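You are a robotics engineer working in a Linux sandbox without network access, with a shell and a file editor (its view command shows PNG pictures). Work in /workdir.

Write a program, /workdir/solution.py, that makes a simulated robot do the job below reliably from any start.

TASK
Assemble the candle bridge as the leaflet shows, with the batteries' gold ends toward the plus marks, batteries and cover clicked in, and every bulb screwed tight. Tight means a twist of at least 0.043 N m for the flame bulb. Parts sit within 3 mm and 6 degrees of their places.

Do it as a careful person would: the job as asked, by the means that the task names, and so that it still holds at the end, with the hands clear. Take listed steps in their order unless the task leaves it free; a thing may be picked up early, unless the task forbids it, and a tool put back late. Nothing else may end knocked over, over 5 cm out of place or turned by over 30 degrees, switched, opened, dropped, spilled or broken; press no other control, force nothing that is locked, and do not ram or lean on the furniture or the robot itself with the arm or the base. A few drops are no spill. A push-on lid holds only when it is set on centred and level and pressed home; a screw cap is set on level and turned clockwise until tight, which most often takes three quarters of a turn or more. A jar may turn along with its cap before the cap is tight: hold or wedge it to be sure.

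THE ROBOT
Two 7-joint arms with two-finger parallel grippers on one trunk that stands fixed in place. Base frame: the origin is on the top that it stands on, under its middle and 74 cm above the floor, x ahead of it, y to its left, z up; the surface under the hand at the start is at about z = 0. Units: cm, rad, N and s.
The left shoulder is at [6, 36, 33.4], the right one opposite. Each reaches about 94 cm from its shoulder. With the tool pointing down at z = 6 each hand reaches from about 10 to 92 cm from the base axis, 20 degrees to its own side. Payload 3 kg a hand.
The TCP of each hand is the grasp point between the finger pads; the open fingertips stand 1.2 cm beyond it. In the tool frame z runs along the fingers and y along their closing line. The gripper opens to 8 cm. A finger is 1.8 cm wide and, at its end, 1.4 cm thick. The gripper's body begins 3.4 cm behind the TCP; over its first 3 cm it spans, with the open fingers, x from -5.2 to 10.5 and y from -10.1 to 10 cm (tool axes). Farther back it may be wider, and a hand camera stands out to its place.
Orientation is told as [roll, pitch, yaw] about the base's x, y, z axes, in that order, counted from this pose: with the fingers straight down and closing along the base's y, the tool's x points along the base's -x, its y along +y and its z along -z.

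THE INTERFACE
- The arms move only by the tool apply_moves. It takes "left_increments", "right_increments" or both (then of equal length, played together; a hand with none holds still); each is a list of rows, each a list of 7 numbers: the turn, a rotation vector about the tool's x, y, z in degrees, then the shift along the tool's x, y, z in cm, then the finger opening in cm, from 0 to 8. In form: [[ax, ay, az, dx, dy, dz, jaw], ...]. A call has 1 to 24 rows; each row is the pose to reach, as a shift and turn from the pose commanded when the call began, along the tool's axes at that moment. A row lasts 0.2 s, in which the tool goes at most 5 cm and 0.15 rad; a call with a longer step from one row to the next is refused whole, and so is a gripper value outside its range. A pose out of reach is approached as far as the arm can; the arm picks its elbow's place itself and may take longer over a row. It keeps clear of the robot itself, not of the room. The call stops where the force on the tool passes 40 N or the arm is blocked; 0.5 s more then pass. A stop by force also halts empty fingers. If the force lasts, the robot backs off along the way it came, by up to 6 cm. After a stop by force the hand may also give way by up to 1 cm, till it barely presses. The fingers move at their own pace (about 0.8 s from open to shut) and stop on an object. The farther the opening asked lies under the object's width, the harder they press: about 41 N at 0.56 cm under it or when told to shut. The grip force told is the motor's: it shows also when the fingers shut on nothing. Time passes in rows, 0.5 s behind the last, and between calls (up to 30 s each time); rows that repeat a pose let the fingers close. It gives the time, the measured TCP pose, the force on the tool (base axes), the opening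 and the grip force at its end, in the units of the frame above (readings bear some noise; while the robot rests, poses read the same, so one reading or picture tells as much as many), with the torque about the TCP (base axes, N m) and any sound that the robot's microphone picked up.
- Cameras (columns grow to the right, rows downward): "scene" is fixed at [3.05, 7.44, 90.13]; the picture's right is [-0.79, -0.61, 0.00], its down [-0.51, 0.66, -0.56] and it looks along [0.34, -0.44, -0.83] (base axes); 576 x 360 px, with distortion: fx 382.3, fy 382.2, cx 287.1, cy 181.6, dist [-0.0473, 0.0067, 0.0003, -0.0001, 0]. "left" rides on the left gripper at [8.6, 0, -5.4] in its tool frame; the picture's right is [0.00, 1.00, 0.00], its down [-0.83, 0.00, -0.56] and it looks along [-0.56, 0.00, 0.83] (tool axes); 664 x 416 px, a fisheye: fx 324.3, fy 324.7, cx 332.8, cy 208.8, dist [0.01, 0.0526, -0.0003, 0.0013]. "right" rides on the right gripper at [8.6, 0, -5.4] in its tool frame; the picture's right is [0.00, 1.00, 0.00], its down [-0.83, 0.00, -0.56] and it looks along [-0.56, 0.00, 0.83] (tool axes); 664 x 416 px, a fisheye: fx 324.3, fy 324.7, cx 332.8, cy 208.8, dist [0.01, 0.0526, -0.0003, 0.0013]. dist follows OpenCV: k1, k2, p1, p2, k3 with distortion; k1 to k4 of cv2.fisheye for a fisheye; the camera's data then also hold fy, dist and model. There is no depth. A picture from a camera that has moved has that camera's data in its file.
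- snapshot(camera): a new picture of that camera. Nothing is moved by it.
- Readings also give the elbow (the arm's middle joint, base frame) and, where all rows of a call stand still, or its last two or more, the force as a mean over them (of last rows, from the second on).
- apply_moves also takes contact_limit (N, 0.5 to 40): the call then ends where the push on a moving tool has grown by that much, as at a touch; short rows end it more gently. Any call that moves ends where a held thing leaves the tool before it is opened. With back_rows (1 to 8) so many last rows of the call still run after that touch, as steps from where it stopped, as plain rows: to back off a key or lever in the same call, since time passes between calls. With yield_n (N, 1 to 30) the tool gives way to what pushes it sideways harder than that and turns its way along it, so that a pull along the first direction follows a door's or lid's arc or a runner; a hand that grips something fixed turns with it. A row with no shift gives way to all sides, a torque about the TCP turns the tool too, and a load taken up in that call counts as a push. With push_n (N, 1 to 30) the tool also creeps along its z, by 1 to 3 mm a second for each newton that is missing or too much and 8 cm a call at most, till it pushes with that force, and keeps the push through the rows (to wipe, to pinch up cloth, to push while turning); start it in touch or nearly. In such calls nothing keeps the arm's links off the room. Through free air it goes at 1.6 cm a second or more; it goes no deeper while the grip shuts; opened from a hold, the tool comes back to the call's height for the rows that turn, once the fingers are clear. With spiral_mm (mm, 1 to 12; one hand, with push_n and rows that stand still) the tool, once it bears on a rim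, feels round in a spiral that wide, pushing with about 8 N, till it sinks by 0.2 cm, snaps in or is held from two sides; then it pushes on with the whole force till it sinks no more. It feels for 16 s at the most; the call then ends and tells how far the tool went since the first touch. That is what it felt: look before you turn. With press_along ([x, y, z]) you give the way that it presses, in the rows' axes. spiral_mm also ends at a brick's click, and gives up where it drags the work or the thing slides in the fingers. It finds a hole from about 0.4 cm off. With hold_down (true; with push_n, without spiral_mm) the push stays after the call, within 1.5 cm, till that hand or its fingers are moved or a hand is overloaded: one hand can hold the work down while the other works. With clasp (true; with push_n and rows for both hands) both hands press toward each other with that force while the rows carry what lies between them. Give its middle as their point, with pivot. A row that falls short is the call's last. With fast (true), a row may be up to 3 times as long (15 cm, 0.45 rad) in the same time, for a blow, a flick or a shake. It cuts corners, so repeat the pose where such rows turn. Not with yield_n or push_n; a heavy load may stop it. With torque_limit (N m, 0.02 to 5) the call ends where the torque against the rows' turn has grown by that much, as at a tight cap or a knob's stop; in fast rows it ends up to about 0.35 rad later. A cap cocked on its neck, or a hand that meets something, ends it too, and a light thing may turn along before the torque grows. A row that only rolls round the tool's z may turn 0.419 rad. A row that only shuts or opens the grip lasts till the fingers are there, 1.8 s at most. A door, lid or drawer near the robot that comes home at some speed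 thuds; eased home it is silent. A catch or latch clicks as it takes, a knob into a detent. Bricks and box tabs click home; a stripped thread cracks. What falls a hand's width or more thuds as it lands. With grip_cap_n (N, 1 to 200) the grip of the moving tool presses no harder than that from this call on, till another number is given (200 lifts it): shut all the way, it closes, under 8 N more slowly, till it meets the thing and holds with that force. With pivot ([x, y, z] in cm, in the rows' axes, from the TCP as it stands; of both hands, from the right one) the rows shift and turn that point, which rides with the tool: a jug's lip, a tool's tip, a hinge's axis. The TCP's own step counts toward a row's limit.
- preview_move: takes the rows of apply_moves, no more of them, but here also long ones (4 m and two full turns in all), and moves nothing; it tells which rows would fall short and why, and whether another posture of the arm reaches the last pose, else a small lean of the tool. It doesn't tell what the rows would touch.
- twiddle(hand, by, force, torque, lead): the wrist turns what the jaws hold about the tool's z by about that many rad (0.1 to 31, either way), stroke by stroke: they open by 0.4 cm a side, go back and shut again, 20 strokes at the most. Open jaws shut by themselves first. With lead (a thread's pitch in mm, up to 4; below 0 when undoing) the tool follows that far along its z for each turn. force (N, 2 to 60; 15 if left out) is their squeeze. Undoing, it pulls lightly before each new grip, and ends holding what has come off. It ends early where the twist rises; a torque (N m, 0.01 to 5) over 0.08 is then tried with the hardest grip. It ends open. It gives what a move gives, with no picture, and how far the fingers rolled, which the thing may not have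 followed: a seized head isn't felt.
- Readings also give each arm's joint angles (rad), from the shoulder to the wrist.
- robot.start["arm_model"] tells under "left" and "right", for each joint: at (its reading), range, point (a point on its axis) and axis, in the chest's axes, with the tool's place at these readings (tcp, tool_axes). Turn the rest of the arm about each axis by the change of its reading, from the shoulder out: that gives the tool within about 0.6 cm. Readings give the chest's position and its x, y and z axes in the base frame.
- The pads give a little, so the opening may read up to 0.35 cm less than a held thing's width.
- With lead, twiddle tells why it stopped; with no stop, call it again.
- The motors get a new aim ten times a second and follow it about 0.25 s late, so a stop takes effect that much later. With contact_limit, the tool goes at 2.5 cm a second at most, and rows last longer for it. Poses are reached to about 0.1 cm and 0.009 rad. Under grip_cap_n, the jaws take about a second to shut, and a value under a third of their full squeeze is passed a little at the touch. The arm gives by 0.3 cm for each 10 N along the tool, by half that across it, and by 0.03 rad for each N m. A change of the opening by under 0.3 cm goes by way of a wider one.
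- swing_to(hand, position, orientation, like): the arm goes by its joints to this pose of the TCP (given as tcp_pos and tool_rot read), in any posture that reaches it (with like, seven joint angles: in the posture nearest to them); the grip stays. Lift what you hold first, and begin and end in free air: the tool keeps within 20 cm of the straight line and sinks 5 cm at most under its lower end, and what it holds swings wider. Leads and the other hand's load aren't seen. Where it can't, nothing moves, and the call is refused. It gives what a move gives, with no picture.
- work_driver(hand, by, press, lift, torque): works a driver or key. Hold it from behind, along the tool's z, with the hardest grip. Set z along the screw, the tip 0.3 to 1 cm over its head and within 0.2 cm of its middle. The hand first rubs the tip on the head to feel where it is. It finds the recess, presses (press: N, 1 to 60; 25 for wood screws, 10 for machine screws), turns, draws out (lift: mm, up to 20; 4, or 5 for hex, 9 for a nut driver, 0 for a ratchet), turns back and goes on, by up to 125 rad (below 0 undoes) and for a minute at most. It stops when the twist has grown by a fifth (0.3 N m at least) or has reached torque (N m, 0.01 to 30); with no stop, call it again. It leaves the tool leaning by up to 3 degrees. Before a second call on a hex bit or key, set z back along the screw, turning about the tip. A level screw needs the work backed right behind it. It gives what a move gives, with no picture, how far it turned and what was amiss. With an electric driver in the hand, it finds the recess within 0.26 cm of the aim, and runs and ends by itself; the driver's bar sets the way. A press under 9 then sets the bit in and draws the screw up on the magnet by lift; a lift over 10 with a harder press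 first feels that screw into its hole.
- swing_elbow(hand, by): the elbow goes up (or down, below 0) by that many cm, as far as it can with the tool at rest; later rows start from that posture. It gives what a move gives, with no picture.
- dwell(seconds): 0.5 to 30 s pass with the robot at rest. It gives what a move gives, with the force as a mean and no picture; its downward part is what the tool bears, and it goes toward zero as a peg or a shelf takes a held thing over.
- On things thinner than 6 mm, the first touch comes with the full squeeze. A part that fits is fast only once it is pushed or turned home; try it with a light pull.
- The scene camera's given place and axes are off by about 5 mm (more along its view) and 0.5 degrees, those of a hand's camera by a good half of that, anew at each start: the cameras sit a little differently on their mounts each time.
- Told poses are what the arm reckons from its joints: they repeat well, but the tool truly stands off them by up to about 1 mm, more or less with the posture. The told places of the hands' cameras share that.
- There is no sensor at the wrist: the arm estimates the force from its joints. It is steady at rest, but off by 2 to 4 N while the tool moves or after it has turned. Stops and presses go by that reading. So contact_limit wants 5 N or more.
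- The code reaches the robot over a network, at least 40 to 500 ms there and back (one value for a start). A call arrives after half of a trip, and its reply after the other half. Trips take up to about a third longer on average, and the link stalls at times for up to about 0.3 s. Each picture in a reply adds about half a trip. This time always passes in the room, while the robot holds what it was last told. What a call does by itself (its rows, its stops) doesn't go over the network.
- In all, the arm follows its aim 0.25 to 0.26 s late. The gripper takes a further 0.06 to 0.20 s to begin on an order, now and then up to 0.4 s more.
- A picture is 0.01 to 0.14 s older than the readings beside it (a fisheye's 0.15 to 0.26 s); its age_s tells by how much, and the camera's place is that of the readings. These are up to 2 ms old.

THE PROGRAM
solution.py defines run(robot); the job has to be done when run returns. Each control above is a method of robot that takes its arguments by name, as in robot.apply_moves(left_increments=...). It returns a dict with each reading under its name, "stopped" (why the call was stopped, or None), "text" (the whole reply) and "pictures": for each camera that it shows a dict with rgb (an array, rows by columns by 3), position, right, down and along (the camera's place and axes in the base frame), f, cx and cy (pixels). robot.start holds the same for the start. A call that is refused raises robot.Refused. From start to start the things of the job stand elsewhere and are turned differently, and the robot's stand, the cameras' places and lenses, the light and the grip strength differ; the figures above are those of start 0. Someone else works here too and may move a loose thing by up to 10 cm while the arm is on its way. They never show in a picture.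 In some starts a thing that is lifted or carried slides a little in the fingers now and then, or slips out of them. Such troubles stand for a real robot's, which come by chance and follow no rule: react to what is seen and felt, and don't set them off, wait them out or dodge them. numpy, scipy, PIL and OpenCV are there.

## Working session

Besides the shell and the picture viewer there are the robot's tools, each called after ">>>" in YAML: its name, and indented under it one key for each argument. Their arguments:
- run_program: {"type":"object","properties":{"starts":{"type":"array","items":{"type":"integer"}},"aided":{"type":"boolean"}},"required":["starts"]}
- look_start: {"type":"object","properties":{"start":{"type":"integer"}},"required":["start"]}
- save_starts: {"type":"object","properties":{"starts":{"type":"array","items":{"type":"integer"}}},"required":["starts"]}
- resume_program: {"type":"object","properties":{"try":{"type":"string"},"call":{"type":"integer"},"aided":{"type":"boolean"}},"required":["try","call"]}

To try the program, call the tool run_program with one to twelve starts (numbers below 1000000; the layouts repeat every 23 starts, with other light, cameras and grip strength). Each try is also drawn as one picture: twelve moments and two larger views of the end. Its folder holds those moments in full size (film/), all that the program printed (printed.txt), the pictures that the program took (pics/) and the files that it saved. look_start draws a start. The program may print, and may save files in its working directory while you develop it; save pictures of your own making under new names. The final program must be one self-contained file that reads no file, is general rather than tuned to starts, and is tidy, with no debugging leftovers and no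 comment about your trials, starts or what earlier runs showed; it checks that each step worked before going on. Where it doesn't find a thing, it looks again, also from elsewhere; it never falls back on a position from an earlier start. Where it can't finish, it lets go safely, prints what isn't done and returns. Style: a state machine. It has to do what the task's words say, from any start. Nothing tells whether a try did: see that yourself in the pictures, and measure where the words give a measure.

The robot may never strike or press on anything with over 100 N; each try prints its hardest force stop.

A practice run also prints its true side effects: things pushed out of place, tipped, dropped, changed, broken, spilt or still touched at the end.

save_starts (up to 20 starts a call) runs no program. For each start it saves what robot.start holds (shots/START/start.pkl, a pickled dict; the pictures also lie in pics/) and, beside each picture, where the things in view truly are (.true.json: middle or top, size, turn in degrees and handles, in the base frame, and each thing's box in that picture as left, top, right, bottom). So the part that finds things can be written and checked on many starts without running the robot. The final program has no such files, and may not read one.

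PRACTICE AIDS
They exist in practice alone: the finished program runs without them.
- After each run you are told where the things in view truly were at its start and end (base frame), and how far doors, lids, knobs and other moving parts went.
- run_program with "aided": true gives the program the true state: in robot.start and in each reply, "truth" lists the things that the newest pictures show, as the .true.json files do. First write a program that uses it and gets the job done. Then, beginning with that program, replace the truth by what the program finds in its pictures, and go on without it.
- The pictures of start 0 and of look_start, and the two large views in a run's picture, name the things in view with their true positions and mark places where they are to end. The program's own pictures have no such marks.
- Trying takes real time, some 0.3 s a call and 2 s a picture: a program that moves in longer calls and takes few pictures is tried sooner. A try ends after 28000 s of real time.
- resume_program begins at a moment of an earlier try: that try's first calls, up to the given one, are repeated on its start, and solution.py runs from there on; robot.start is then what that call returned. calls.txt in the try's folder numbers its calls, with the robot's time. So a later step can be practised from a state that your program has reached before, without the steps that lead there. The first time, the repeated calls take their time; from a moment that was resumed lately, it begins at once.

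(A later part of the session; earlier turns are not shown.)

```bash
cd /workdir && cat src/a_head.py src/g_scene.py src/i_hand.py src/c2_hand.py
```

```text
"""Assembles the candle bridge: batteries, cover, drip rings, sleeves and bulbs, in the leaflet's order.

All lengths are in cm and all places in the base frame, unless a name or a comment says otherwise.
"""
import contextlib
import enum
import functools
import itertools
from collections import namedtuple

import cv2
import numpy as np
from scipy import ndimage
from scipy.spatial import ConvexHull
from scipy.spatial.transform import Rotation

HANDS = ("left", "right")
UP = np.array([0.0, 0.0, 1.0])
TOOL_DOWN = np.diag([-1.0, 1.0, -1.0])


# ---------------------------------------------------------------- geometry

def vec(*values):
    return np.array(values, float)


def dot(a, b):
    return np.einsum("...i,...i", a, b)


def norm(v):
    return np.sqrt(dot(v, v))


def cross(a, b):
    return a[..., [1, 2, 0]] * b[..., [2, 0, 1]] - a[..., [2, 0, 1]] * b[..., [1, 2, 0]]


def unit(v):
    return v / (norm(v)[..., None] + 1e-12)


def wrap(angle):
    return (angle + np.pi) % (2 * np.pi) - np.pi


def turn(axis, angle):
    """Rotation matrices about one unit axis, for one angle or an array of them."""
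    k = cross(np.eye(3), axis)
    angle = np.asarray(angle, float)[..., None, None]
    return np.eye(3) + np.sin(angle) * k + (1 - np.cos(angle)) * (k @ k)


def from_rotvec(v):
    return Rotation.from_rotvec(v).as_matrix()


def to_rotvec(R):
    return Rotation.from_matrix(R).as_rotvec()


def tool_axes(yaw, pitch=0.0, roll=0.0):
    """The tool's axes; a pitch below zero leans the hand toward its camera's side."""
    return turn(UP, yaw) @ turn(vec(0, 1, 0), pitch) @ turn(vec(1, 0, 0), roll) @ TOOL_DOWN


class Pose(namedtuple("Pose", "p R")):
    """A place and axes."""

    def apply(self, points):
        return np.asarray(points, float) @ self.R.T + self.p

    def local(self, points):
        return (np.asarray(points, float) - self.p) @ self.R

    def times(self, other):
        return Pose(self.apply(other.p), self.R @ other.R)

    def inverse(self):
        return Pose(-self.p @ self.R, self.R.T)

    def shifted(self, by):
        return Pose(self.p + by, self.R)

    def raised(self, by):
        return self.shifted(by * UP)

    def backed(self, by):
        return self.shifted(-by * self.R[:, 2])

    def rolled(self, by):
        return Pose(self.p, self.R @ turn(UP, by))

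    def at_height(self, z):
        return self.raised(z - self.p[2])

    def nudged(self, step):
        """Shifted by step[:3] and turned about its own origin by step[3:], in the outer axes."""
        return Pose(self.p + step[:3], from_rotvec(step[3:]) @ self.R)

    def toward(self, other, share):
        return Pose(self.p + share * (other.p - self.p), self.R @ from_rotvec(share * to_rotvec(self.R.T @ other.R)))

    def gap(self, other):
        """Distance and angle to another pose."""
        return norm(other.p - self.p), norm(to_rotvec(self.R.T @ other.R))


def level_pose(x, y, z, yaw):
    return Pose(vec(x, y, z), turn(UP, yaw))


def line(poses, step=3.0):
    """Poses at short steps along the straight lines through the given ones, without the first."""
    between = []
    for a, b in zip(poses, poses[1:]):
        distance, angle = a.gap(b)
        count = int(max(distance / step, angle / 0.135)) + 1
        between += [a.toward(b, (i + 1) / count) for i in range(count)]
    return between


def stacked(poses):
    return np.array([pose.p for pose in poses]), np.array([pose.R for pose in poses])


def from_bar(points, middle, half):
    """How far the points lie from a line that reaches from its middle by `half` either way."""
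    offsets = points - middle
    return norm(offsets - np.clip(dot(offsets, half) / dot(half, half), -1, 1)[..., None] * half)


def heading(direction):
    return np.arctan2(direction[1], direction[0])


# ---------------------------------------------------------------- the scene

# What the hands keep away from: the stand between the arms, its leaning mast and the way round behind that,
# the space under the leaflet, the wall, and the next workplace to the left.
STAND = Kind("stand", [rod(4.7, 0, 6, spacing=9), box((-11, 7.5), (-2.5, 2.5), (6, 10.5), spacing=9),
                       Solid([[x + front - 0.223 * z, y, z] for x, y, z in rod(3.6, 6, 110, spacing=90).corners
                              for front in (2.4, -50)], spacing=90)])
BEHIND_LEAFLET = Kind("leaflet", [box((0, 20), (-21, 21), (-1, 29.7), spacing=30)])
SURROUNDINGS = Kind("surroundings", [box((36.6, 60), (-150, 150), (0, 150), spacing=90),
                                     box((-17, 17), (45, 110), (0, 3), spacing=90),
                                     box((-17, 17), (52, 110), (0, 16), spacing=90),
                                     box((16, 36), (50, 110), (0, 27), spacing=90)])
BASES = {"left": vec(6, 36), "right": vec(6, -36)}


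class Seat:
    """Where a part is to end, in the bridge's frame. From `entry` above that the part meets the bridge,
    and `drops` tells how little each height above it is liked as the one at which the part is let go."""

    def __init__(self, kind, place, entry, drops):
        self.kind, self.entry, self.drops = kind, entry, drops
        self.pose = Pose(vec(*place), LYING if kind is BATTERY else np.eye(3))
        self.name = f"{kind.name} at {place[0]:+.0f} cm"
        self.empty()

    def empty(self):
        """Rings and sleeves are fast once they are on; the other parts have to be pressed or turned home."""
        self.filled, self.fast, self.done = False, self.kind in (RING, SLEEVE), False


def leaflet_steps():
    """The seats in the leaflet's order; the outer posts come first, which leaves the hand most room."""
    return [*(Seat(BATTERY, (x, BOX_Y, 2.6), 1.7, {0.95: 0, 1.85: 0.3}) for x in (-2.8, 2.8)),
            Seat(COVER, (0, BOX_Y, 2.75), 2.7, {0.65: 0, 1.2: 1.5, 2.6: 5}),
            *(Seat(RING, (x, y, top - POST_LENGTH + 0.55), 7.0, {3.6: 0, 4.6: 0.25, 5.6: 0.5}) for x, y, top in POSTS),
            *(Seat(SLEEVE, (x, y, top - POST_LENGTH + 4.0), 5.9, {0.6: 0, 2.0: 0.25, 3.6: 0.5}) for x, y, top in POSTS),
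            *(Seat(BULB, (x, y, top + 1.6), 1.0, {0.6: 0}) for x, y, top in POSTS)]


class Scene:
    """What is known of the things on the table."""

    def __init__(self, bridge, mat, leaflet):
        self.bridge, self.mat, self.leaflet = bridge, mat, leaflet
        self.keep_out = [Thing(STAND, level_pose(0, 0, 0, 0)), Thing(BEHIND_LEAFLET, leaflet.pose), Thing(SURROUNDINGS, mat.pose)]
        self.seats = leaflet_steps()
        self.loose = []
        self.clutter = Clutter()
        self.stale = True

    def take_stock(self, views, held):
        """Finds the loose parts that are still needed, besides the one that is held, and the clutter."""
        self.loose = []
        for kind in (COVER, SLEEVE, BATTERY, BULB, RING):
            count = sum(seat.kind is kind and not seat.filled for seat in self.seats) - bool(held and held.kind is kind)
            if count:
                self.loose += find(kind, count, views, self.things(), self.on_workplace, 0.12)
        self.clutter.update(views, self.things())
        self.stale = False

    def part_at(self, seat):
        return Thing(seat.kind, self.bridge.pose.times(seat.pose))

    def things(self, *but):
        """All that may hide something or be in the way, but for the given things and seats."""
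        seated = [self.part_at(seat) for seat in self.seats if seat.filled and seat not in but]
        return [thing for thing in (self.bridge, self.leaflet, *seated, *self.loose) if thing not in but]

    def on_workplace(self, places):
        local = self.mat.pose.local(places)[..., :2]
        return np.all((local > (-46, -54)) & (local < (37, 45)), -1)

    def distance(self, points, but=None, within=2.0):
        """How far the points lie from everything on the table."""
        flat = points.reshape(-1, 3)
        x, y, z = np.ascontiguousarray(flat.T)
        level = Thing(but.kind, at_rest(but, 0.4) or but.pose).foot if isinstance(but, Thing) else 0
        gaps = self.clutter.distance(flat, level)
        for thing in (*self.things(but, self.leaflet), *self.keep_out):
            corners = thing.pose.apply(thing.kind.corners)
            low, high = corners.min(0) - within, corners.max(0) + within
            near = np.flatnonzero((x > low[0]) & (x < high[0]) & (y > low[1]) & (y < high[1]) & (z < high[2]))
            if len(near):
                gaps[near] = np.minimum(gaps[near], thing.distance(flat[near], within))
        return np.minimum(gaps, within).reshape(points.shape[:-1])

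    def clearance(self, points, but=None):
        """The least room that each row of points of a hand has, also from the table and the arms' bases."""
        z = points[..., 2]
        columns = [norm(points[..., :2] - base) - np.interp(z, (15, 19, 40, 50), (10.5, 8.8, 8.8, 0)) for base in BASES.values()]
        return np.min([self.distance(points, but), *columns, np.where(z < 0.1, -1, z + 0.8)], 0).min(-1)

    def way_out(self):
        """A short, free way by which the seats get clearly farther from a base that is too near; or None."""
        seats = self.bridge.pose.apply([seat.pose.p for seat in self.seats])
        wanted = vec(*(25 if seat.kind in (BATTERY, COVER) else 23 for seat in self.seats))
        plate = self.bridge.pose.apply(BRIDGE.solids[1].edges[:, 0])

        def lack(shift):
            places = (seats + shift)[:, :2]
            return np.max([13 - norm(places), *(wanted - norm(places - base) for base in BASES.values())])

        def is_free(shift):
            gaps = self.distance(plate + np.linspace(0, shift, 6)[:, None], self.bridge).min(1)
            return gaps.min() > min(gaps[0] - 0.1, 0.8)

        shifts = [length * way for length in (4.5, 3.5) for way in turn(UP, np.radians(np.arange(0, 360, 10)))[:, 0]]
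        gaining = sorted((shift for shift in shifts if max(lack(shift), 0) + 1.5 < lack(0)), key=lack)
        return next(filter(is_free, gaining), None)

    def lying_on(self, part):
        """The loose parts that would be taken along if this one were lifted."""
        lifted = [Thing(part.kind, part.pose.raised(by)) for by in (0.8, 2.0)]
        return [other for other in self.loose if other is not part and norm(other.pose.p - part.pose.p) < 10
                and any(overlap(thing, other) > 0.25 for thing in lifted)]

    def in_the_way(self, part):
        """The loose parts that lie on this one, else those close by, the nearest first."""
        near = [other for other in self.loose if other is not part and norm(other.pose.p - part.pose.p) < 11]
        return self.lying_on(part) or sorted(near, key=lambda other: norm(other.pose.p - part.pose.p))

    def free_spots(self, part, count=8):
        """Bare places near the part that both hands reach, the best first."""
        points = FLOOR[::5, ::5][self.on_workplace(FLOOR[::5, ::5])]
        floor, above = (self.distance(points + z * UP, within=11) for z in (0.5, 6))
        radii = np.array([norm(points[:, :2] - base) for base in BASES.values()])
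        cost = (0.15 * np.maximum(np.abs(radii - 53) - 20, 0).sum(0) - 0.4 * np.minimum(floor, 6) - 0.2 * above
                + 0.01 * norm(points - part.pose.p) + np.where((floor > part.kind.radius + 0.5) & (points[:, 0] > 12), 0, np.inf))
        spots = []
        while len(spots) < count and np.isfinite(cost.min()):
            spots.append(points[cost.argmin()])
            cost[norm(points - spots[-1]) < 7] = np.inf
        return spots


# ---------------------------------------------------------------- the robot

SQUEEZE = {BATTERY: 25, COVER: 25, RING: 20, SLEEVE: 20, BULB: 15}   # N
TIGHT = 0.06   # N m, with a margin over the twist that is asked for
PITCH = 1.5    # mm, of the bulbs' thread


class Refusal(Trouble):
    """The robot did not take a call."""


class Link:
    """Passes calls on to the robot; keeps its newest readings and what its microphone has heard."""

    def __init__(self, robot):
        self.robot, self.readings, self.heard = robot, dict(robot.start), ""

    def call(self, control, **arguments):
        try:
            reply = getattr(self.robot, control)(**arguments)
        except self.robot.Refused as refusal:
            raise Refusal(f"{control} was refused: {refusal}") from None
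        self.readings.update(reply)
        self.heard += "".join(row for row in reply["text"].splitlines() if row.startswith("heard"))
        return reply


class Hand:
    """One arm with its gripper and camera."""

    def __init__(self, link, name):
        self.link, self.name, self.jaw = link, name, 8.0
        self.held = None   # the part in the fingers, in the tool's frame
        start = link.readings
        self.arm = Arm(start["arm_model"][name], Pose(vec(*start["chest position"]), np.array(start["chest axes"]).T))
        self.camera = Camera(start["pictures"][name], self.pose)

    def reading(self, key):
        return np.array(self.link.readings[f"{self.name}_{key}"], float)

    @property
    def pose(self):
        return Pose(self.reading("tcp_pos"), Rotation.from_euler("xyz", self.reading("tool_rot")).as_matrix() @ TOOL_DOWN)

    @property
    def q(self):
        return self.reading("joint angles")

    @property
    def opening(self):
        return float(self.reading("opening"))

    def play(self, poses, **options):
        """Plays the poses as rows, till a touch or the end of the arm's reach."""
        for first in range(0, len(poses), 24):
            steps = [self.pose.inverse().times(pose) for pose in poses[first:first + 24]]
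            rows = [[*np.degrees(to_rotvec(step.R)).tolist(), *step.p.tolist(), self.jaw] for step in steps]
            reply = self.link.call("apply_moves", **{f"{self.name}_increments": rows}, **options)
            if reply["stopped"] and "as was asked" not in reply["stopped"]:
                raise Trouble(reply["stopped"])
            if reply["stopped"] or "out of reach" in reply["text"]:
                break

    def move(self, pose):
        """Goes straight to the pose; downward it goes slowly, and stops at a touch."""
        self.play(line([self.pose, pose], 2.5), **({"contact_limit": 15} if pose.p[2] < self.pose.p[2] - 0.5 else {}))
        distance, angle = self.pose.gap(pose)
        if distance > 0.5 or angle > 0.06:
            raise Trouble("the hand does not get to its pose")

    def feel(self, pose, force, step=0.5):
        """Goes toward the pose till it meets something; tells by how much it fell short."""
        self.play(line([self.pose, pose], step), contact_limit=force)
        return self.pose.gap(pose)[0]

    def set_jaw(self, opening, **options):
        self.jaw = min(float(opening), 8.0)
        self.play([self.pose] * 2, **options)

    def swing(self, q, pose=None, splits=4):
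        """Goes by the joints to a posture. A swing that bows far off its straight line or is refused is halved;
        the shortest go by rows."""
        goal, middle = pose or self.arm.pose(q), (self.q + q) / 2
        way = self.arm.joints(np.linspace(self.q, q, 12))[2]
        if norm(way - np.linspace(way[0], way[-1], 12)).max() < 9 and way[[0, -1], 2].min() - way[:, 2].min() < 3:
            angles = Rotation.from_matrix(goal.R @ TOOL_DOWN).as_euler("xyz")
            with contextlib.suppress(Refusal):
                reply = self.link.call("swing_to", hand=self.name, position=goal.p.tolist(), orientation=angles.tolist(),
                                       like=q.tolist())
                if reply["stopped"]:
                    raise Trouble(reply["stopped"])
                return
        if splits and np.abs(q - middle).max() > 0.1:
            self.swing(middle, None, splits - 1)
            self.swing(q, pose, splits - 1)
        else:
            self.move(goal)
            if np.abs(self.q - q).max() > 0.5:
                raise Trouble("the arm does not get into the posture")

    def look(self):
        self.link.call("dwell", seconds=0.5)
        rgb = self.link.call("snapshot", camera=self.name)["pictures"][self.name]["rgb"]
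        return View(rgb, self.camera, self.pose, self.opening, self.held)

    def twist(self, stroke):
        """One stroke of turning a bulb clockwise; tells how far the fingers rolled, and whether it was tight."""
        reply = self.link.call("twiddle", hand=self.name, by=stroke, force=SQUEEZE[BULB], torque=TIGHT, lead=PITCH)
        self.jaw = self.opening
        tight = "torque asked for" in (reply["stopped"] or "")
        return reply["fingers rolled"], tight

# One finger, with the face of its pad at y = 0.
FINGER = [box((-0.9, 0.9), (0, 1.45), (-0.55, 1.2)),
          Solid([[x, y, z] for x in (-1.0, 1.0) for y, z in ((0.9, -0.5), (1.55, -0.5), (1.5, -2.1), (2.07, -2.0))]),
          Solid([[x, y, z] for x in (-1.05, 1.05) for y, z in ((0.8, -2.0), (2.07, -2.0), (0.8, -3.4), (2.72, -3.4))])]
# The straight edges of its dark pad that the hand's camera sees: start, end and the way out of the pad.
PAD_EDGES = np.array([[(0.884, 0.2, 0.918), (0.884, 0.7, 0.918), (0, 0, 1)],
                      [(0.884, 0.95, 0.8), (0.884, 0.95, -0.4), (0, 1, 0)],
                      [(0.7, 0.812, -0.625), (-0.6, 0.812, -0.625), (0, 1, 0)],
                      [(-0.796, 0.15, -0.625), (-0.796, 0.6, -0.625), (-1, 0, 0)]])
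# The left gripper's body: the slab with its thicker middle and shoulder, a block at its back, and the camera on its bar.
PALM = [box((-1.87, 1.87), (-10.1, 10.1), (-10.3, -3.4), spacing=0.8),
        Solid([[a * x, b * y, z] for a in (1, -1) for b in (1, -1)
               for x, y, z in ((1.87, 5.5, -4), (2.7, 3, -4), (1.87, 6.2, -10.3), (3.15, 3, -10.3))], spacing=0.9),
        box((-2.6, 2.6), (3, 8), (-10.3, -7.9), spacing=0.8),
        box((-5.2, -2.7), (-1.7, 1.7), (-8, -4.4), spacing=0.9),
        box((7.3, 10.6), (-1.5, 1.5), (-8, -4.4), spacing=0.9), box((2.7, 7.3), (-0.6, 0.6), (-10.3, -6.5), spacing=1.2)]
CAMERA_LOOKS = vec(-0.56, 0, 0.83)


def outside(solids):
    """Points all over the solids."""
    return np.concatenate([points for solid in solids for points in (solid.corners, solid.edges[:, 0], solid.skin[:, 0])])


def palm_points():
    """Points over the gripper's body, the first few far apart; on its underside no post fits between them."""
    points = outside(PALM)
    points = points[np.min([solid.distance(points) for solid in PALM], 0) > -0.05]
    underside = list(itertools.product(np.linspace(-1.2, 1.2, 4), np.linspace(-9.5, 9.5, 24), [-3.4]))
    return np.vstack([evenly(points[:, None], 650)[:, 0], underside])


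PALM_POINTS = dict(zip(HANDS, palm_points() * vec((1, 1, 1), (1, -1, 1))[:, None]))
FINGER_POINTS = np.vstack([FINGER[0].corners, evenly(outside(FINGER)[:, None], 70)[:, 0]])


def finger_points(opening):
    points = FINGER_POINTS + vec(0, opening / 2, 0)
    return np.vstack([points, points * vec(1, -1, 1)])
```

```bash
cd /workdir && cat src/c_shapes.py src/b_kin.py; cat dev/lib.py dev/t22.py dev/mk.sh; ls dev runs
```

```text
# ---------------------------------------------------------------- shapes

class Solid:
    """A convex body of one colour, with points along its edges and over its faces."""

    def __init__(self, corners, colour=None, spacing=0.5):
        corners = np.asarray(corners, float)
        hull = ConvexHull(corners)
        self.colour = colour
        self.corners = corners[hull.vertices]
        self.middle, self.half = (corners.min(0) + corners.max(0)) / 2, np.ptp(corners, axis=0) / 2
        self.radius = norm(corners - self.middle).max()
        self.planes = np.unique(hull.equations.round(5) + 0.0, axis=0)
        normals = hull.equations[:, :3]
        edges = []
        for face, neighbours in enumerate(hull.neighbors):
            for other in neighbours[(neighbours > face) & (normals[neighbours] @ normals[face] < 0.9999)]:
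                a, b = corners[np.intersect1d(hull.simplices[face], hull.simplices[other])]
                count = max(1, round(norm(b - a) / spacing))
                edges += [[a + (b - a) * (i + 0.5) / count, unit(b - a), normals[face], normals[other]]
                          for i in range(count)]
        self.edges = np.array(edges)
        triangles = corners[hull.simplices]
        areas = norm(cross(triangles[:, 1] - triangles[:, 0], triangles[:, 2] - triangles[:, 0])) / 2
        count = int(areas.sum() / spacing ** 2) + 1
        faces = np.searchsorted(np.cumsum(areas), (np.arange(count) + 0.5) * areas.sum() / count)
        shares = np.random.default_rng(0).dirichlet([1, 1, 1], count)
        self.skin = np.stack([np.einsum("nk,nkj->nj", shares, triangles[faces]), normals[faces]], 1)

    def distance(self, points):
        """How far the points lie outside, at the least; below zero inside."""
        return (self.planes[:, :3] @ points.T + self.planes[:, 3:]).max(0)

    def hides(self, points, eye, margin):
        """Whether the body, grown by the margin, stands between each point and the eye."""
        rate = self.planes[:, :3] @ (eye - points).T + 1e-12
        crossing = (margin - self.planes[:, 3:] - self.planes[:, :3] @ points.T) / rate
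        return np.where(rate < 0, crossing, 0).max(0) < np.where(rate > 0, crossing, 1).min(0)


def box(xs, ys, zs, colour=None, spacing=0.5):
    return Solid(list(itertools.product(xs, ys, zs)), colour, spacing)


def lathe(profile, colour=None, at=(0.0, 0.0), spacing=0.35, sides=24):
    """A round body along z, from pairs of height and radius."""
    angles = np.arange(sides) * 2 * np.pi / sides
    return Solid([[at[0] + r * np.cos(a), at[1] + r * np.sin(a), z] for z, r in profile for a in angles], colour, spacing)


def rod(radius, low, high, colour=None, **options):
    return lathe([(low, radius), (high, radius)], colour, **options)


def evenly(rows, count):
    """So many rows, with their points (the first entry of each) as far apart as can be."""
    chosen, gaps = [], np.full(len(rows), np.inf)
    for _ in range(count):
        chosen.append(gaps.argmax())
        gaps = np.minimum(gaps, norm(rows[:, 0] - rows[chosen[-1], 0]))
    return rows[chosen]


class Kind:
    """The shape of a sort of thing, in its own frame; z is the axis of the round ones."""

    def __init__(self, name, solids, is_round=False):
        self.name, self.solids, self.is_round = name, solids, is_round
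        self.corners = np.concatenate([solid.corners for solid in solids])
        self.radius = norm(self.corners).max()
        self.edges = np.concatenate([solid.edges for solid in solids])
        self.edge_colours = np.concatenate([[solid.colour or ""] * len(solid.edges) for solid in solids])
        self.skin = np.concatenate([solid.skin for solid in solids])
        self.hull = evenly(np.vstack([self.edges[:, 0], self.skin[:, 0]])[:, None], 150)[:, 0]
        self.probes = {}
        for colour in dict.fromkeys(solid.colour for solid in solids if solid.colour):
            skin = evenly(np.concatenate([solid.skin for solid in solids if solid.colour == colour]), 20)
            edges = evenly(self.edges[self.edge_colours == colour], 20)
            self.probes[colour] = skin[:, 0] - 0.2 * skin[:, 1], edges[:, 0] + 0.9 * unit(edges[:, 2] + edges[:, 3])


def in_line(rays, middle, radius):
    """Whether unit rays from the origin pass through a ball."""
    return (rays @ middle) ** 2 > middle @ middle - radius ** 2


class Thing:
    """One thing of a kind, at a pose."""

    def __init__(self, kind, pose):
        self.kind, self.pose = kind, pose
        self.set_aside = 0

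    @property
    def axis(self):
        return self.pose.R[:, 2]

    @property
    def foot(self):
        return self.pose.apply(self.kind.corners)[:, 2].min()

    def distance(self, points, within=4.0):
        """Distance of the points from the thing, told only up to `within`."""
        local = self.pose.R.T @ (points - self.pose.p).T
        result = np.full(len(points), within, float)
        for solid in self.kind.solids:
            near = np.flatnonzero((np.abs(local - solid.middle[:, None]) < solid.half[:, None] + within).all(0))
            result[near] = np.minimum(result[near], solid.distance(local[:, near].T))
        return result

    def hides(self, points, eye, margin=0.0):
        points, eye = self.pose.local(points), self.pose.local(eye)
        rays, hidden = unit(points - eye), np.zeros(len(points), bool)
        for solid in self.kind.solids:
            near = in_line(rays, solid.middle - eye, solid.radius + margin)
            if near.any():
                hidden[near] |= solid.hides(points[near], eye, margin)
        return hidden


# The bridge's frame: x toward the plus marks, y from the battery box toward the posts, z up from the table.
POSTS = [vec(x, 3.5, 14.8 - 2.2 * abs(x) / 6) for x in (-12, 12, -6, 6, 0)]
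POST_LENGTH, POST_RADIUS = 7.0, 0.73
BOX_Y = -3.6

BRIDGE = Kind("bridge", [
    box((-5.75, 5.75), (BOX_Y - 1.62, BOX_Y + 1.62), (1.2, 2.12), "black"),
    box((-16, 16), (-6.5, 6.5), (0, 1.2), "white", 0.8),
    *[box((x - 0.15, x + 0.15), (BOX_Y - 1.28, BOX_Y + 1.28), (2.12, 3.0), "black") for x in (-5.63, 0, 5.63)],
    *[box((x - 3, x + 3), (1, 6), (1.2, top - POST_LENGTH), "white", 0.8) for x, _, top in POSTS],
    *[rod(POST_RADIUS, top - POST_LENGTH, top - 1.2, at=(x, y), spacing=0.7, sides=16) for x, y, top in POSTS],
    *[rod(POST_RADIUS, top - 1.2, top, "gold", at=(x, y), spacing=0.5, sides=16) for x, y, top in POSTS],
    *[rod(0.46, top - 0.02, top + 0.02, at=(x, y), sides=12) for x, y, top in POSTS]])
BATTERY = Kind("battery", [rod(1.29, 0.96, 2.39, "gold"), rod(1.29, -2.39, 0.96, "green")], True)
COVER = Kind("cover", [box((-6.2, 6.2), (-2, 2), (-1.55, 1.55), "blue"),
                       box((-6.0, 6.0), (-0.42, 0.42), (1.5, 1.58), "gold")])
RING = Kind("drip ring", [lathe([(-0.54, 1.89), (-0.44, 2.0), (0.44, 2.0), (0.54, 1.89)], "gold", sides=28),
                          rod(0.84, -0.55, 0.55)], True)
SLEEVE = Kind("sleeve", [rod(1.14, -2.88, 2.88, "red"), rod(0.82, -2.9, 2.9)], True)
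BULB = Kind("bulb", [lathe([(-1.78, 0.46), (-0.72, 1.0), (0.35, 1.0), (1.55, 0.585), (2.6, 0.12)], "amber", spacing=0.3),
                     lathe([(-2.6, 0.2), (-2.35, 0.455), (-1.78, 0.455)], spacing=0.2, sides=16)], True)


# ---------------------------------------------------------------- arm kinematics

def angle_about(axis, a, b):
    """The turn about an axis that takes the direction of a to that of b."""
    return np.arctan2(dot(cross(a, b), axis), dot(a, b) - dot(a, axis) * dot(b, axis))


def two_turns(first, second, a, b, sign):
    """Angles for which turn(first) @ turn(second) takes a to b; the two axes are at right angles."""
    normal = cross(first, second)
    along_first, along_second = dot(b, first), dot(a, second)
    rest = dot(a, a) - along_first ** 2 - along_second ** 2
    middle = (along_first[..., None] * first + along_second[..., None] * second
              + sign * np.sqrt(np.maximum(rest, 0))[..., None] * normal)
    return angle_about(first, middle, b), angle_about(second, a, middle), rest >= 0


def rotate(R, v):
    return np.einsum("...ij,...j->...i", R, v)


class Arm:
    """Forward and inverse kinematics of one arm, from the model that the robot tells."""

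    def __init__(self, model, chest):
        self.at = np.array(model["at"])
        self.low, self.high = np.array(model["range"]).T
        self.points = chest.apply(model["point"])
        self.axes = unit(np.array(model["axis"]) @ chest.R.T)
        u, _, vt = np.linalg.svd(chest.R @ np.array(model["tool_axes"]).T)
        self.tool = Pose(chest.apply(model["tcp"]), u @ vt)
        self.shoulder = self.points[0]
        self.side = np.sign(self.axes[0, 2])   # the two arms are mirror images
        self.park_toward(vec(30, 0, 0))

    def park_toward(self, place):
        """Sets the posture in which the arm waits: the hand far out, and the shoulder's narrow side to the place."""
        toward = np.clip(self.side * heading(place - self.shoulder), -1.3, 1.3)
        self.parked = vec(toward, -0.1, -1.2 - toward, 1.8, 0, 1.4, 0)

    def joints(self, q):
        """Places and axes of the seven joints, and the tool's place and axes, for postures q."""
        R = np.broadcast_to(np.eye(3), q.shape[:-1] + (3, 3))
        t = np.zeros(q.shape[:-1] + (3,))
        places, axes = [], []
        for i in range(7):
            places.append(rotate(R, self.points[i]) + t)
            axes.append(rotate(R, self.axes[i]))
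            R = R @ turn(self.axes[i], q[..., i] - self.at[i])
            t = places[-1] - rotate(R, self.points[i])
        return np.stack(places, -2), np.stack(axes, -2), rotate(R, self.tool.p) + t, R @ self.tool.R

    def postures(self, p, R, last):
        """Postures [4 branches, ..., 7] that give the tool pose (p, R) with the last joint at `last`,
        and which of them exist."""
        w, c, shoulder, wrist = self.axes, self.points, self.shoulder, self.points[4]
        whole = R @ self.tool.R.T
        forearm = whole @ turn(w[6], self.at[6] - last)
        reach = p + rotate(whole, c[6] - self.tool.p) + rotate(forearm, wrist - c[6]) - shoulder
        a, b = wrist - c[3], shoulder - c[3]
        cosine = (a @ a + b @ b - dot(reach, reach)) / (2 * norm(a) * norm(b))
        folded = angle_about(w[3], a, b)
        d4 = folded - np.sign(folded) * np.arccos(np.clip(cosine, -1, 1))
        back = -rotate(np.swapaxes(forearm, -1, -2), reach)
        bent = rotate(turn(w[3], -d4), b) - a
        found, valid = [], []
        for wrist_sign in (1, -1):
            d5, d6, exists = two_turns(w[4], w[5], back, bent, wrist_sign)
            upper = forearm @ turn(w[5], -d6) @ turn(w[4], -d5) @ turn(w[3], -d4)
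            for shoulder_sign in (1, -1):
                d1, d2, _ = two_turns(w[0], w[1], np.broadcast_to(w[2], reach.shape), rotate(upper, w[2]), shoulder_sign)
                d3 = angle_about(w[2], w[1], rotate(turn(w[1], -d2) @ turn(w[0], -d1) @ upper, w[1]))
                q = self.at + np.stack([d1, d2, d3, d4, d5, d6, np.broadcast_to(last - self.at[6], d1.shape)], -1)
                middle = (self.low + self.high) / 2
                q = middle + wrap(q - middle)
                found.append(q)
                valid.append(exists & (np.abs(cosine) < 1))
        return np.array(found), np.array(valid)

    def strain(self, q, least=0.04):
        """How awkward the postures are; endless for those at a joint's end or with the elbow straight."""
        margin = np.minimum(np.minimum(q - self.low, self.high - q).min(-1), q[..., 3] - 0.55)
        cost = q ** 2 @ vec(0.03, 0, 0.25, 0, 0.25, 0, 0) + 6 * np.maximum(0.4 - margin, 0) ** 2
        return np.where(margin > least, cost, np.inf)

    def choices(self, p, R):
        """Postures [pose, choice, 7] for the poses, and their strain."""
        q, exists = self.postures(p[:, None], R[:, None], np.linspace(self.low[6], self.high[6], 60)[1:-1])
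        return np.hstack(q), np.hstack(np.where(exists, self.strain(q), np.inf))

    def easiest(self, p, R):
        q, strain = self.choices(p, R)
        return q[np.arange(len(p)), strain.argmin(1)], strain.min(1)

    def others(self, pose, count=4):
        """Yields the next easiest postures for a pose that differ clearly from the easiest and from each other."""
        (q,), (strain,) = self.choices(*stacked([pose]))
        for _ in range(count):
            strain[norm(q - q[strain.argmin()]) < 0.6] = np.inf
            if np.isfinite(strain.min()):
                yield q[strain.argmin()]

    def pose(self, q):
        return Pose(*self.joints(q)[2:])

    def follow(self, q, poses):
        """The postures that the arm takes along the poses, moving its joints as little as it can,
        and whether it gets through."""
        track, misses = [], []
        for pose in poses:
            for _ in range(2):
                places, axes, p, R = self.joints(q)
                gains = np.hstack([cross(axes, p - places) / 30, axes])
                error = np.hstack([(pose.p - p) / 30, cross(R.T, pose.R.T).sum(0) / 2])
                q = q + gains @ np.linalg.solve(gains.T @ gains + 1e-4 * np.eye(6), error)
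            track.append(q)
            misses.append(norm(error))
        return np.array(track), max(misses) < 0.03 and np.isfinite(self.strain(np.array(track))).all()

    def shoulder_bar(self, q):
        """Half the bar that the shoulder makes along the second joint's axis."""
        return 7 * rotate(turn(self.axes[0], q[..., 0] - self.at[0]), self.axes[1])

    def balls(self, q):
        """Middles and radii of balls that fill the arm from the elbow to the hand; the wrist bulges to one side."""
        places, axes, p, R = self.joints(q)
        elbow, wrist, hinge, tool = places[..., 3, :], places[..., 4, :], axes[..., 3, :], R[..., 2]
        back, bulge = -self.side * axes[..., 4, :], self.side * axes[..., 5, :]
        balls = [(elbow + 6 * hinge, 6), (elbow - 6 * hinge, 6), (wrist + 31 * back, 6), (wrist + 22 * back, 6),
                 (wrist + 8 * bulge + 16 * back, 3.3), (wrist + 8 * bulge + 8 * back, 3.3), (wrist + 8 * bulge, 4.5),
                 (wrist + bulge, 5), (p - 24.5 * tool, 4.5), (p - 19 * tool, 4.6), (p - 14 * tool, 4.6)]
        return np.stack([middle for middle, _ in balls], -2), vec(*(radius for _, radius in balls))
import sys,glob,pickle,time,json; sys.path.insert(0,'/workdir/dev')
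for f in sorted(glob.glob('/workdir/src/*.py'),key=lambda f:f.split('/')[-1].replace('_','0')): exec(compile(open(f).read(),f,'exec'))
from mont import mont
from showlog import logpath
from tr import alltruth
np.set_printoptions(precision=3,suppress=True,linewidth=170)
def toolpose(r,h): return Pose(vec(*r[h+'_tcp_pos']),Rotation.from_euler('xyz',r[h+'_tool_rot']).as_matrix()@TOOL_DOWN)
def views(path,cams=None,tint=True):
    L=pickle.load(open(path,'rb')); cams={} if cams is None else cams; V=[]
    for l in L:
        h=l['cam']; t=toolpose(l['reply'],h)
        if h not in cams: cams[h]=Camera(l['pic'],t)
        v=View(l['pic']['rgb'],cams[h],t,l['reply'][h+'_opening']); v.hand=h; v.tag=l.get('tag',''); V.append(v)
        if tint: cams[h].tints.append(table_tint(v.rgb))
    return V,cams
def draw(v,things,sc=2,others=(),crop=None,gam=.7):
    im=cv2.resize((255*(v.rgb[:,:,::-1]/255.)**gam).astype(np.uint8),None,fx=sc,fy=sc,interpolation=cv2.INTER_CUBIC)
    for t in things:
        f=t if isinstance(t,Trace) else trace(v,t,[o for o in others if o is not t],3)
        if not f: continue
        pl,st=f.match(np.zeros(len(f.points)),1.)
        for p,e,s in zip(f.pixels,pl,st): cv2.circle(im,tuple(np.round(((p+.5)*sc-.5)*8).astype(int).tolist()),8,(0,255,0) if abs(e)<.6 and s>.15 else (0,0,255),-1,cv2.LINE_AA,3)
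    if crop: im=im[crop[1]*sc:crop[3]*sc,crop[0]*sc:crop[2]*sc]
    return im
def survey(s):
    V,cams=views(logpath(s)); m,b=pickle.load(open(f'/workdir/dev/cal{s}.pkl','rb'))
    for h in cams: cams[h].mount=Pose(*m[h])
    return V,cams,Thing(BRIDGE,Pose(*b))
def zoom(v,things,centre,r=40,size=360,others=()):
    c=np.clip(v.project(centre),r,(664-r,416-r)).astype(int); sc=max(2,round(size/2/r))
    return cv2.resize(draw(v,things,sc,others,crop=(c[0]-r,c[1]-r,c[0]+r,c[1]+r)),(size,size),interpolation=cv2.INTER_AREA)
KINDS={k.name:k for k in (COVER,BATTERY,SLEEVE,RING,BULB)}
def world(s):
    m,l,P,cov=pickle.load(open(f'/workdir/dev/world{s}.pkl','rb'))
    return Thing(MAT,Pose(*m)),Thing(LEAFLET,Pose(*l)),[Thing(KINDS[k],Pose(*p)) for k,p in P],cov
def ck(run,n=None):
    fs=sorted(glob.glob(f'/workdir/runs/{run}/ck*.pkl'),key=lambda f:int(f.split('ck')[-1][:-4]))
    return pickle.load(open(fs[-1] if n is None else [f for f in fs if int(f.split('ck')[-1][:-4])<=n][-1],'rb'))
def scene_from(w,cov=None):
    S=Scene(Thing(BRIDGE,Pose(*w['bridge'])),Thing(MAT,Pose(*w['mat'])),Thing(LEAFLET,Pose(*w['leaflet']))); S.stale=False
    for k,p,a in w['loose']: S.loose.append(Thing(KINDS[k],Pose(*p))); S.loose[-1].set_aside=a
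    for x,f in zip(S.seats,w['seats']): x.filled,x.fast,x.done=f
    if cov:
        S.clutter.covered=cov
        for c in cov: S.clutter.gaps[c]=CELL*(ndimage.distance_transform_edt(~cov[c])-ndimage.distance_transform_edt(cov[c]))
    return S
def looks(run):
    L=pickle.load(open(f'/workdir/runs/{run}/looks.pkl','rb')); c=ck(run); cams={}
    for h,d in c['cams'].items(): cams[h]=object.__new__(Camera); vars(cams[h]).update(d,told=Pose(*d['told']),mount=Pose(*d['mount']))
    fs=[f for f in sorted(glob.glob(f'/workdir/runs/{run}/pics/*.png'),key=lambda f:int(f.split('/')[-1].split('_')[0])) if not f.split('/')[-1].startswith('000')]
    def view(i):
        l=L[i]; v=View(cv2.imread(fs[i])[:,:,::-1].copy(),cams[l['hand']],Pose(*l['tool']),l['opening'],l['held'] and Thing(KINDS[l['held'][0]],Pose(*l['held'][1]))); v.log=l; return v
    return L,view
def planner_from(run,n=None):
    c=ck(run,n); d=c['start']; S=scene_from(c['world'],c['cov']); ch=Pose(np.array(d['chest position']),np.array(d['chest axes']).T)
    return S,Planner(S,{h:Arm(d['arm_model'][h],ch) for h in HANDS})
exec(open('/workdir/dev/lib.py').read()); import os
def scene_of(s):
    d=pickle.load(open(f'/workdir/shots/{s}/start.pkl','rb')); ch=Pose(np.array(d['chest position']),np.array(d['chest axes']).T)
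    A={h:Arm(d['arm_model'][h],ch) for h in HANDS}; m,l,P,cov=world(s); b=Thing(BRIDGE,Pose(*pickle.load(open(f'/workdir/dev/cal{s}.pkl','rb'))[1]))
    S=Scene(b,m,l); S.loose=P; S.clutter.covered=cov
    for c in cov: S.clutter.gaps[c]=CELL*(ndimage.distance_transform_edt(~cov[c])-ndimage.distance_transform_edt(cov[c]))
    return S,Planner(S,A)
tl=lambda st:int(np.degrees(np.arccos(-st.pose.R[2,2].clip(-1,1))))
def show(t): return '%s%.1f(%d/%d%s)'%(t.pick.hand[0],t.cost,tl(t.pick),tl(t.place),(' z%.1f'%t.place.pose.p[2])*(t.part.kind is COVER)+'~'*bool(t.grip.opening>t.grip.width+1.1)+''.join(c for c,st in zip('pP',(t.pick,t.place)) if abs(st.q[4])>1.8))
def far(st,ends): return next(g for g in (Pl.along(st.hand,st.q,st.pose,e) for e in ends) if g is not None)
def trip(t):
    h=t.pick.hand; o=''; pts=np.vstack([PALM_POINTS[h],finger_points(t.grip.width+1)]); q=Q[h]
    for st,held in ((t.pick,0),(t.place,1)):
        g=far(st,[st.before.raised(5),st.before.raised(3),st.before] if held else [st.pose.backed(d) for d in (13,10,7,4)])
        t0=time.time(); r=Route(Pl,h,q,g,np.vstack([pts,t.grip.pose.local(t.part.kind.hull)]) if held else pts).find(); TT[0]+=time.time()-t0
        if r is None: o+='!route%d'%held; pickle.dump((s,h,q,g,t.grip.pose.local(t.part.kind.hull) if held else np.zeros((0,3)),t.grip.width,[x.filled for x in S.seats],[(p.kind.name,tuple(p.pose)) for p in S.loose]),open('/tmp/fail%d_%d.pkl'%(s,len(hops)),'wb'))
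        else: hops.append(len(r))
        q=far(st,[st.pose.raised(d) for d in (6,4.8,3.6,2)]+[st.after])
        if not held: S.loose.remove(t.part)
    S.loose.append(t.part); Q[h]=g; return o
if __name__=='__main__':
  for s in map(int,sys.argv[1:]):
    S,Pl=scene_of(s); out=''; t0=time.time(); last=None; Q={h:Pl.arms[h].parked for h in HANDS}; hops=[]; TT=[0]
    by=S.way_out()
    if by is not None:
        try: st=Pl.over(S.seats[-1],'left',-3.5,LEANS[:5],3,3,lambda t:[(0,t.shifted(by))]); out+=' shift%s %s%.1f%s'%(by[:2].round(1),st.hand[0],st.cost,'P'*bool(abs(st.q[4])>1.8)); S.bridge.pose=S.bridge.pose.shifted(by)
        except Trouble: out+=' NOSHIFT'
    for seat in S.seats[:int(os.environ.get('N',18))]:
        if seat.kind is not last: out+=' |'+seat.kind.name[:3]; last=seat.kind
        while True:
            t=Pl.next_transfer(seat); to=t and t.seat
            if t: out+=trip(t)
            if to or not t: break
            out+=' [%s %s]'%(t.part.kind.name[:3],show(t)); t.part.pose=t.place.pose.times(t.grip.pose.inverse()); t.part.set_aside+=1
        if t: out+=' '+(show(t) if t.cost>2 else t.pick.hand[0]); S.loose.remove(t.part)
        else: out+=' NONE'
        seat.filled=True
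        if t and (seat.kind in (BATTERY,COVER) or seat.kind is BULB and not along_bulb(BULB,t.grip.pose)):
            try:
                st=Pl.over(seat,t.pick.hand,-.4,SLIGHT_LEANS,3.2,3.4,strokes) if seat.kind is BULB else Pl.over(seat,t.pick.hand,(seat.kind.corners@seat.pose.R[2]).max(),LEANS[:5],0,2.5)
                if st.cost>1.5: out+=">%s%.1f@%d%s"%(st.hand[0],st.cost,tl(st),'P'*bool(abs(st.q[4])>1.8))
            except Trouble: out+='>NOOVER'
    print(s,'%.0fs'%(time.time()-t0),'%.0fs'%TT[0],np.bincount(hops)[1:],out,flush=True)
#!/bin/bash
# mk.sh final | mk.sh ['python line'] [experiment file]
cd /workdir; cat src/a_head.py src/b_kin.py src/c_shapes.py src/c2_hand.py src/[d-z]_*.py > solution.py
if [ "$1" != final ]; then cat dev/dbg.py >> solution.py; [ -n "$2" ] && cat dev/$2 >> solution.py; [ -n "$1" ] && echo "$1" >> solution.py; fi; python3 -m py_compile solution.py && wc -l solution.py
dev:
ba.pkl
ba.py
ba2.py
ba3.py
ba4.py
cal0.pkl
cal1.pkl
cal10.pkl
cal11.pkl
cal12.pkl
cal13.pkl
cal14.pkl
cal15.pkl
cal16.pkl
cal17.pkl
cal18.pkl
cal19.pkl
cal2.pkl
cal20.pkl
cal21.pkl
cal22.pkl
cal3.pkl
cal4.pkl
cal5.pkl
cal6.pkl
cal7.pkl
cal8.pkl
cal9.pkl
cam.py
col.py
dbg.py
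e1.py
e10.py
e11.py
e12.py
e13.py
e14.py
e2.py
e3.py
e4.py
e5.py
e6.py
e7.py
e8.py
e9.py
ed.py
ev.sh
lg.sh
lib.py
mk.sh
mont.py
mounts.pkl
ortho.py
pad.py
pad2.py
pad3.py
rect.py
showlog.py
sl.py
st.py
t1.py
t10.py
t11.py
t12.py
t13.py
t14.py
t15.py
t16.py
t17.py
t18.py
t19.py
t2.py
t20.py
t21.py
t22.py
t23.py
t24.py
t25.py
t26.py
t27.py
t28.py
t29.py
t3.py
t30.py
t31.py
t32.py
t33.py
t34.py
t35.py
t36.py
t37.py
t38.py
t39.py
t4.py
t40.py
t41.py
t42.py
t43.py
t44.py
t45.py
t46.py
t47.py
t48.py
t49.py
t5.py
t50.py
t51.py
t52.py
t53.py
t54.py
t55.py
t56.py
t57.py
t58.py
t59.py
t6.py
t60.py
t61.py
t62.py
t63.py
t64.py
t65.py
t66.py
t67.py
t68.py
t69.py
t7.py
t8.py
t9.py
tr.py
world0.pkl
world1.pkl
world10.pkl
world11.pkl
world12.pkl
world13.pkl
world14.pkl
world15.pkl
world16.pkl
world17.pkl
world18.pkl
world19.pkl
world2.pkl
world20.pkl
world21.pkl
world22.pkl
world3.pkl
world4.pkl
world5.pkl
world6.pkl
world7.pkl
world8.pkl
world9.pkl
x1.py
x20.py
x30.py
xl.py
xlib.py

runs:
003_start21
004_start11
005_start21
006_start0
006_start1
006_start10
006_start11
006_start2
006_start3
006_start4
006_start5
006_start6
006_start7
006_start8
006_start9
007_start12
007_start13
007_start14
007_start15
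007_start16
007_start17
007_start18
007_start19
007_start20
007_start21
007_start22
008_start20
009_start20
010_start20
011_start20
012_start20
013_start20
014_start20
015_start15
015_start20
015_start3
016_start20
017_start20
018_start2
018_start20
019_start20
020_start20
021_start1
021_start20
021_start9
022_start9
023_start9
024_start9
025_start9
026_start1
026_start2
026_start20
026_start9
027_start100
027_start103
027_start104
027_start106
027_start108
027_start109
027_start110
027_start114
027_start115
027_start96
028_start0
028_start10
028_start17
028_start5
028_start8
028_start9
029_start115
029_start120
029_start121
029_start123
029_start127
029_start131
029_start133
029_start137
030_start139
030_start141
030_start144
030_start145
030_start148
030_start151
030_start153
030_start157
030_start158
030_start159
031_start164
031_start168
031_start171
031_start172
031_start174
031_start176
031_start178
031_start180
031_start181
031_start182
032_start161
032_start162
032_start163
032_start165
032_start166
032_start167
032_start170
032_start173
032_start175
032_start177
```

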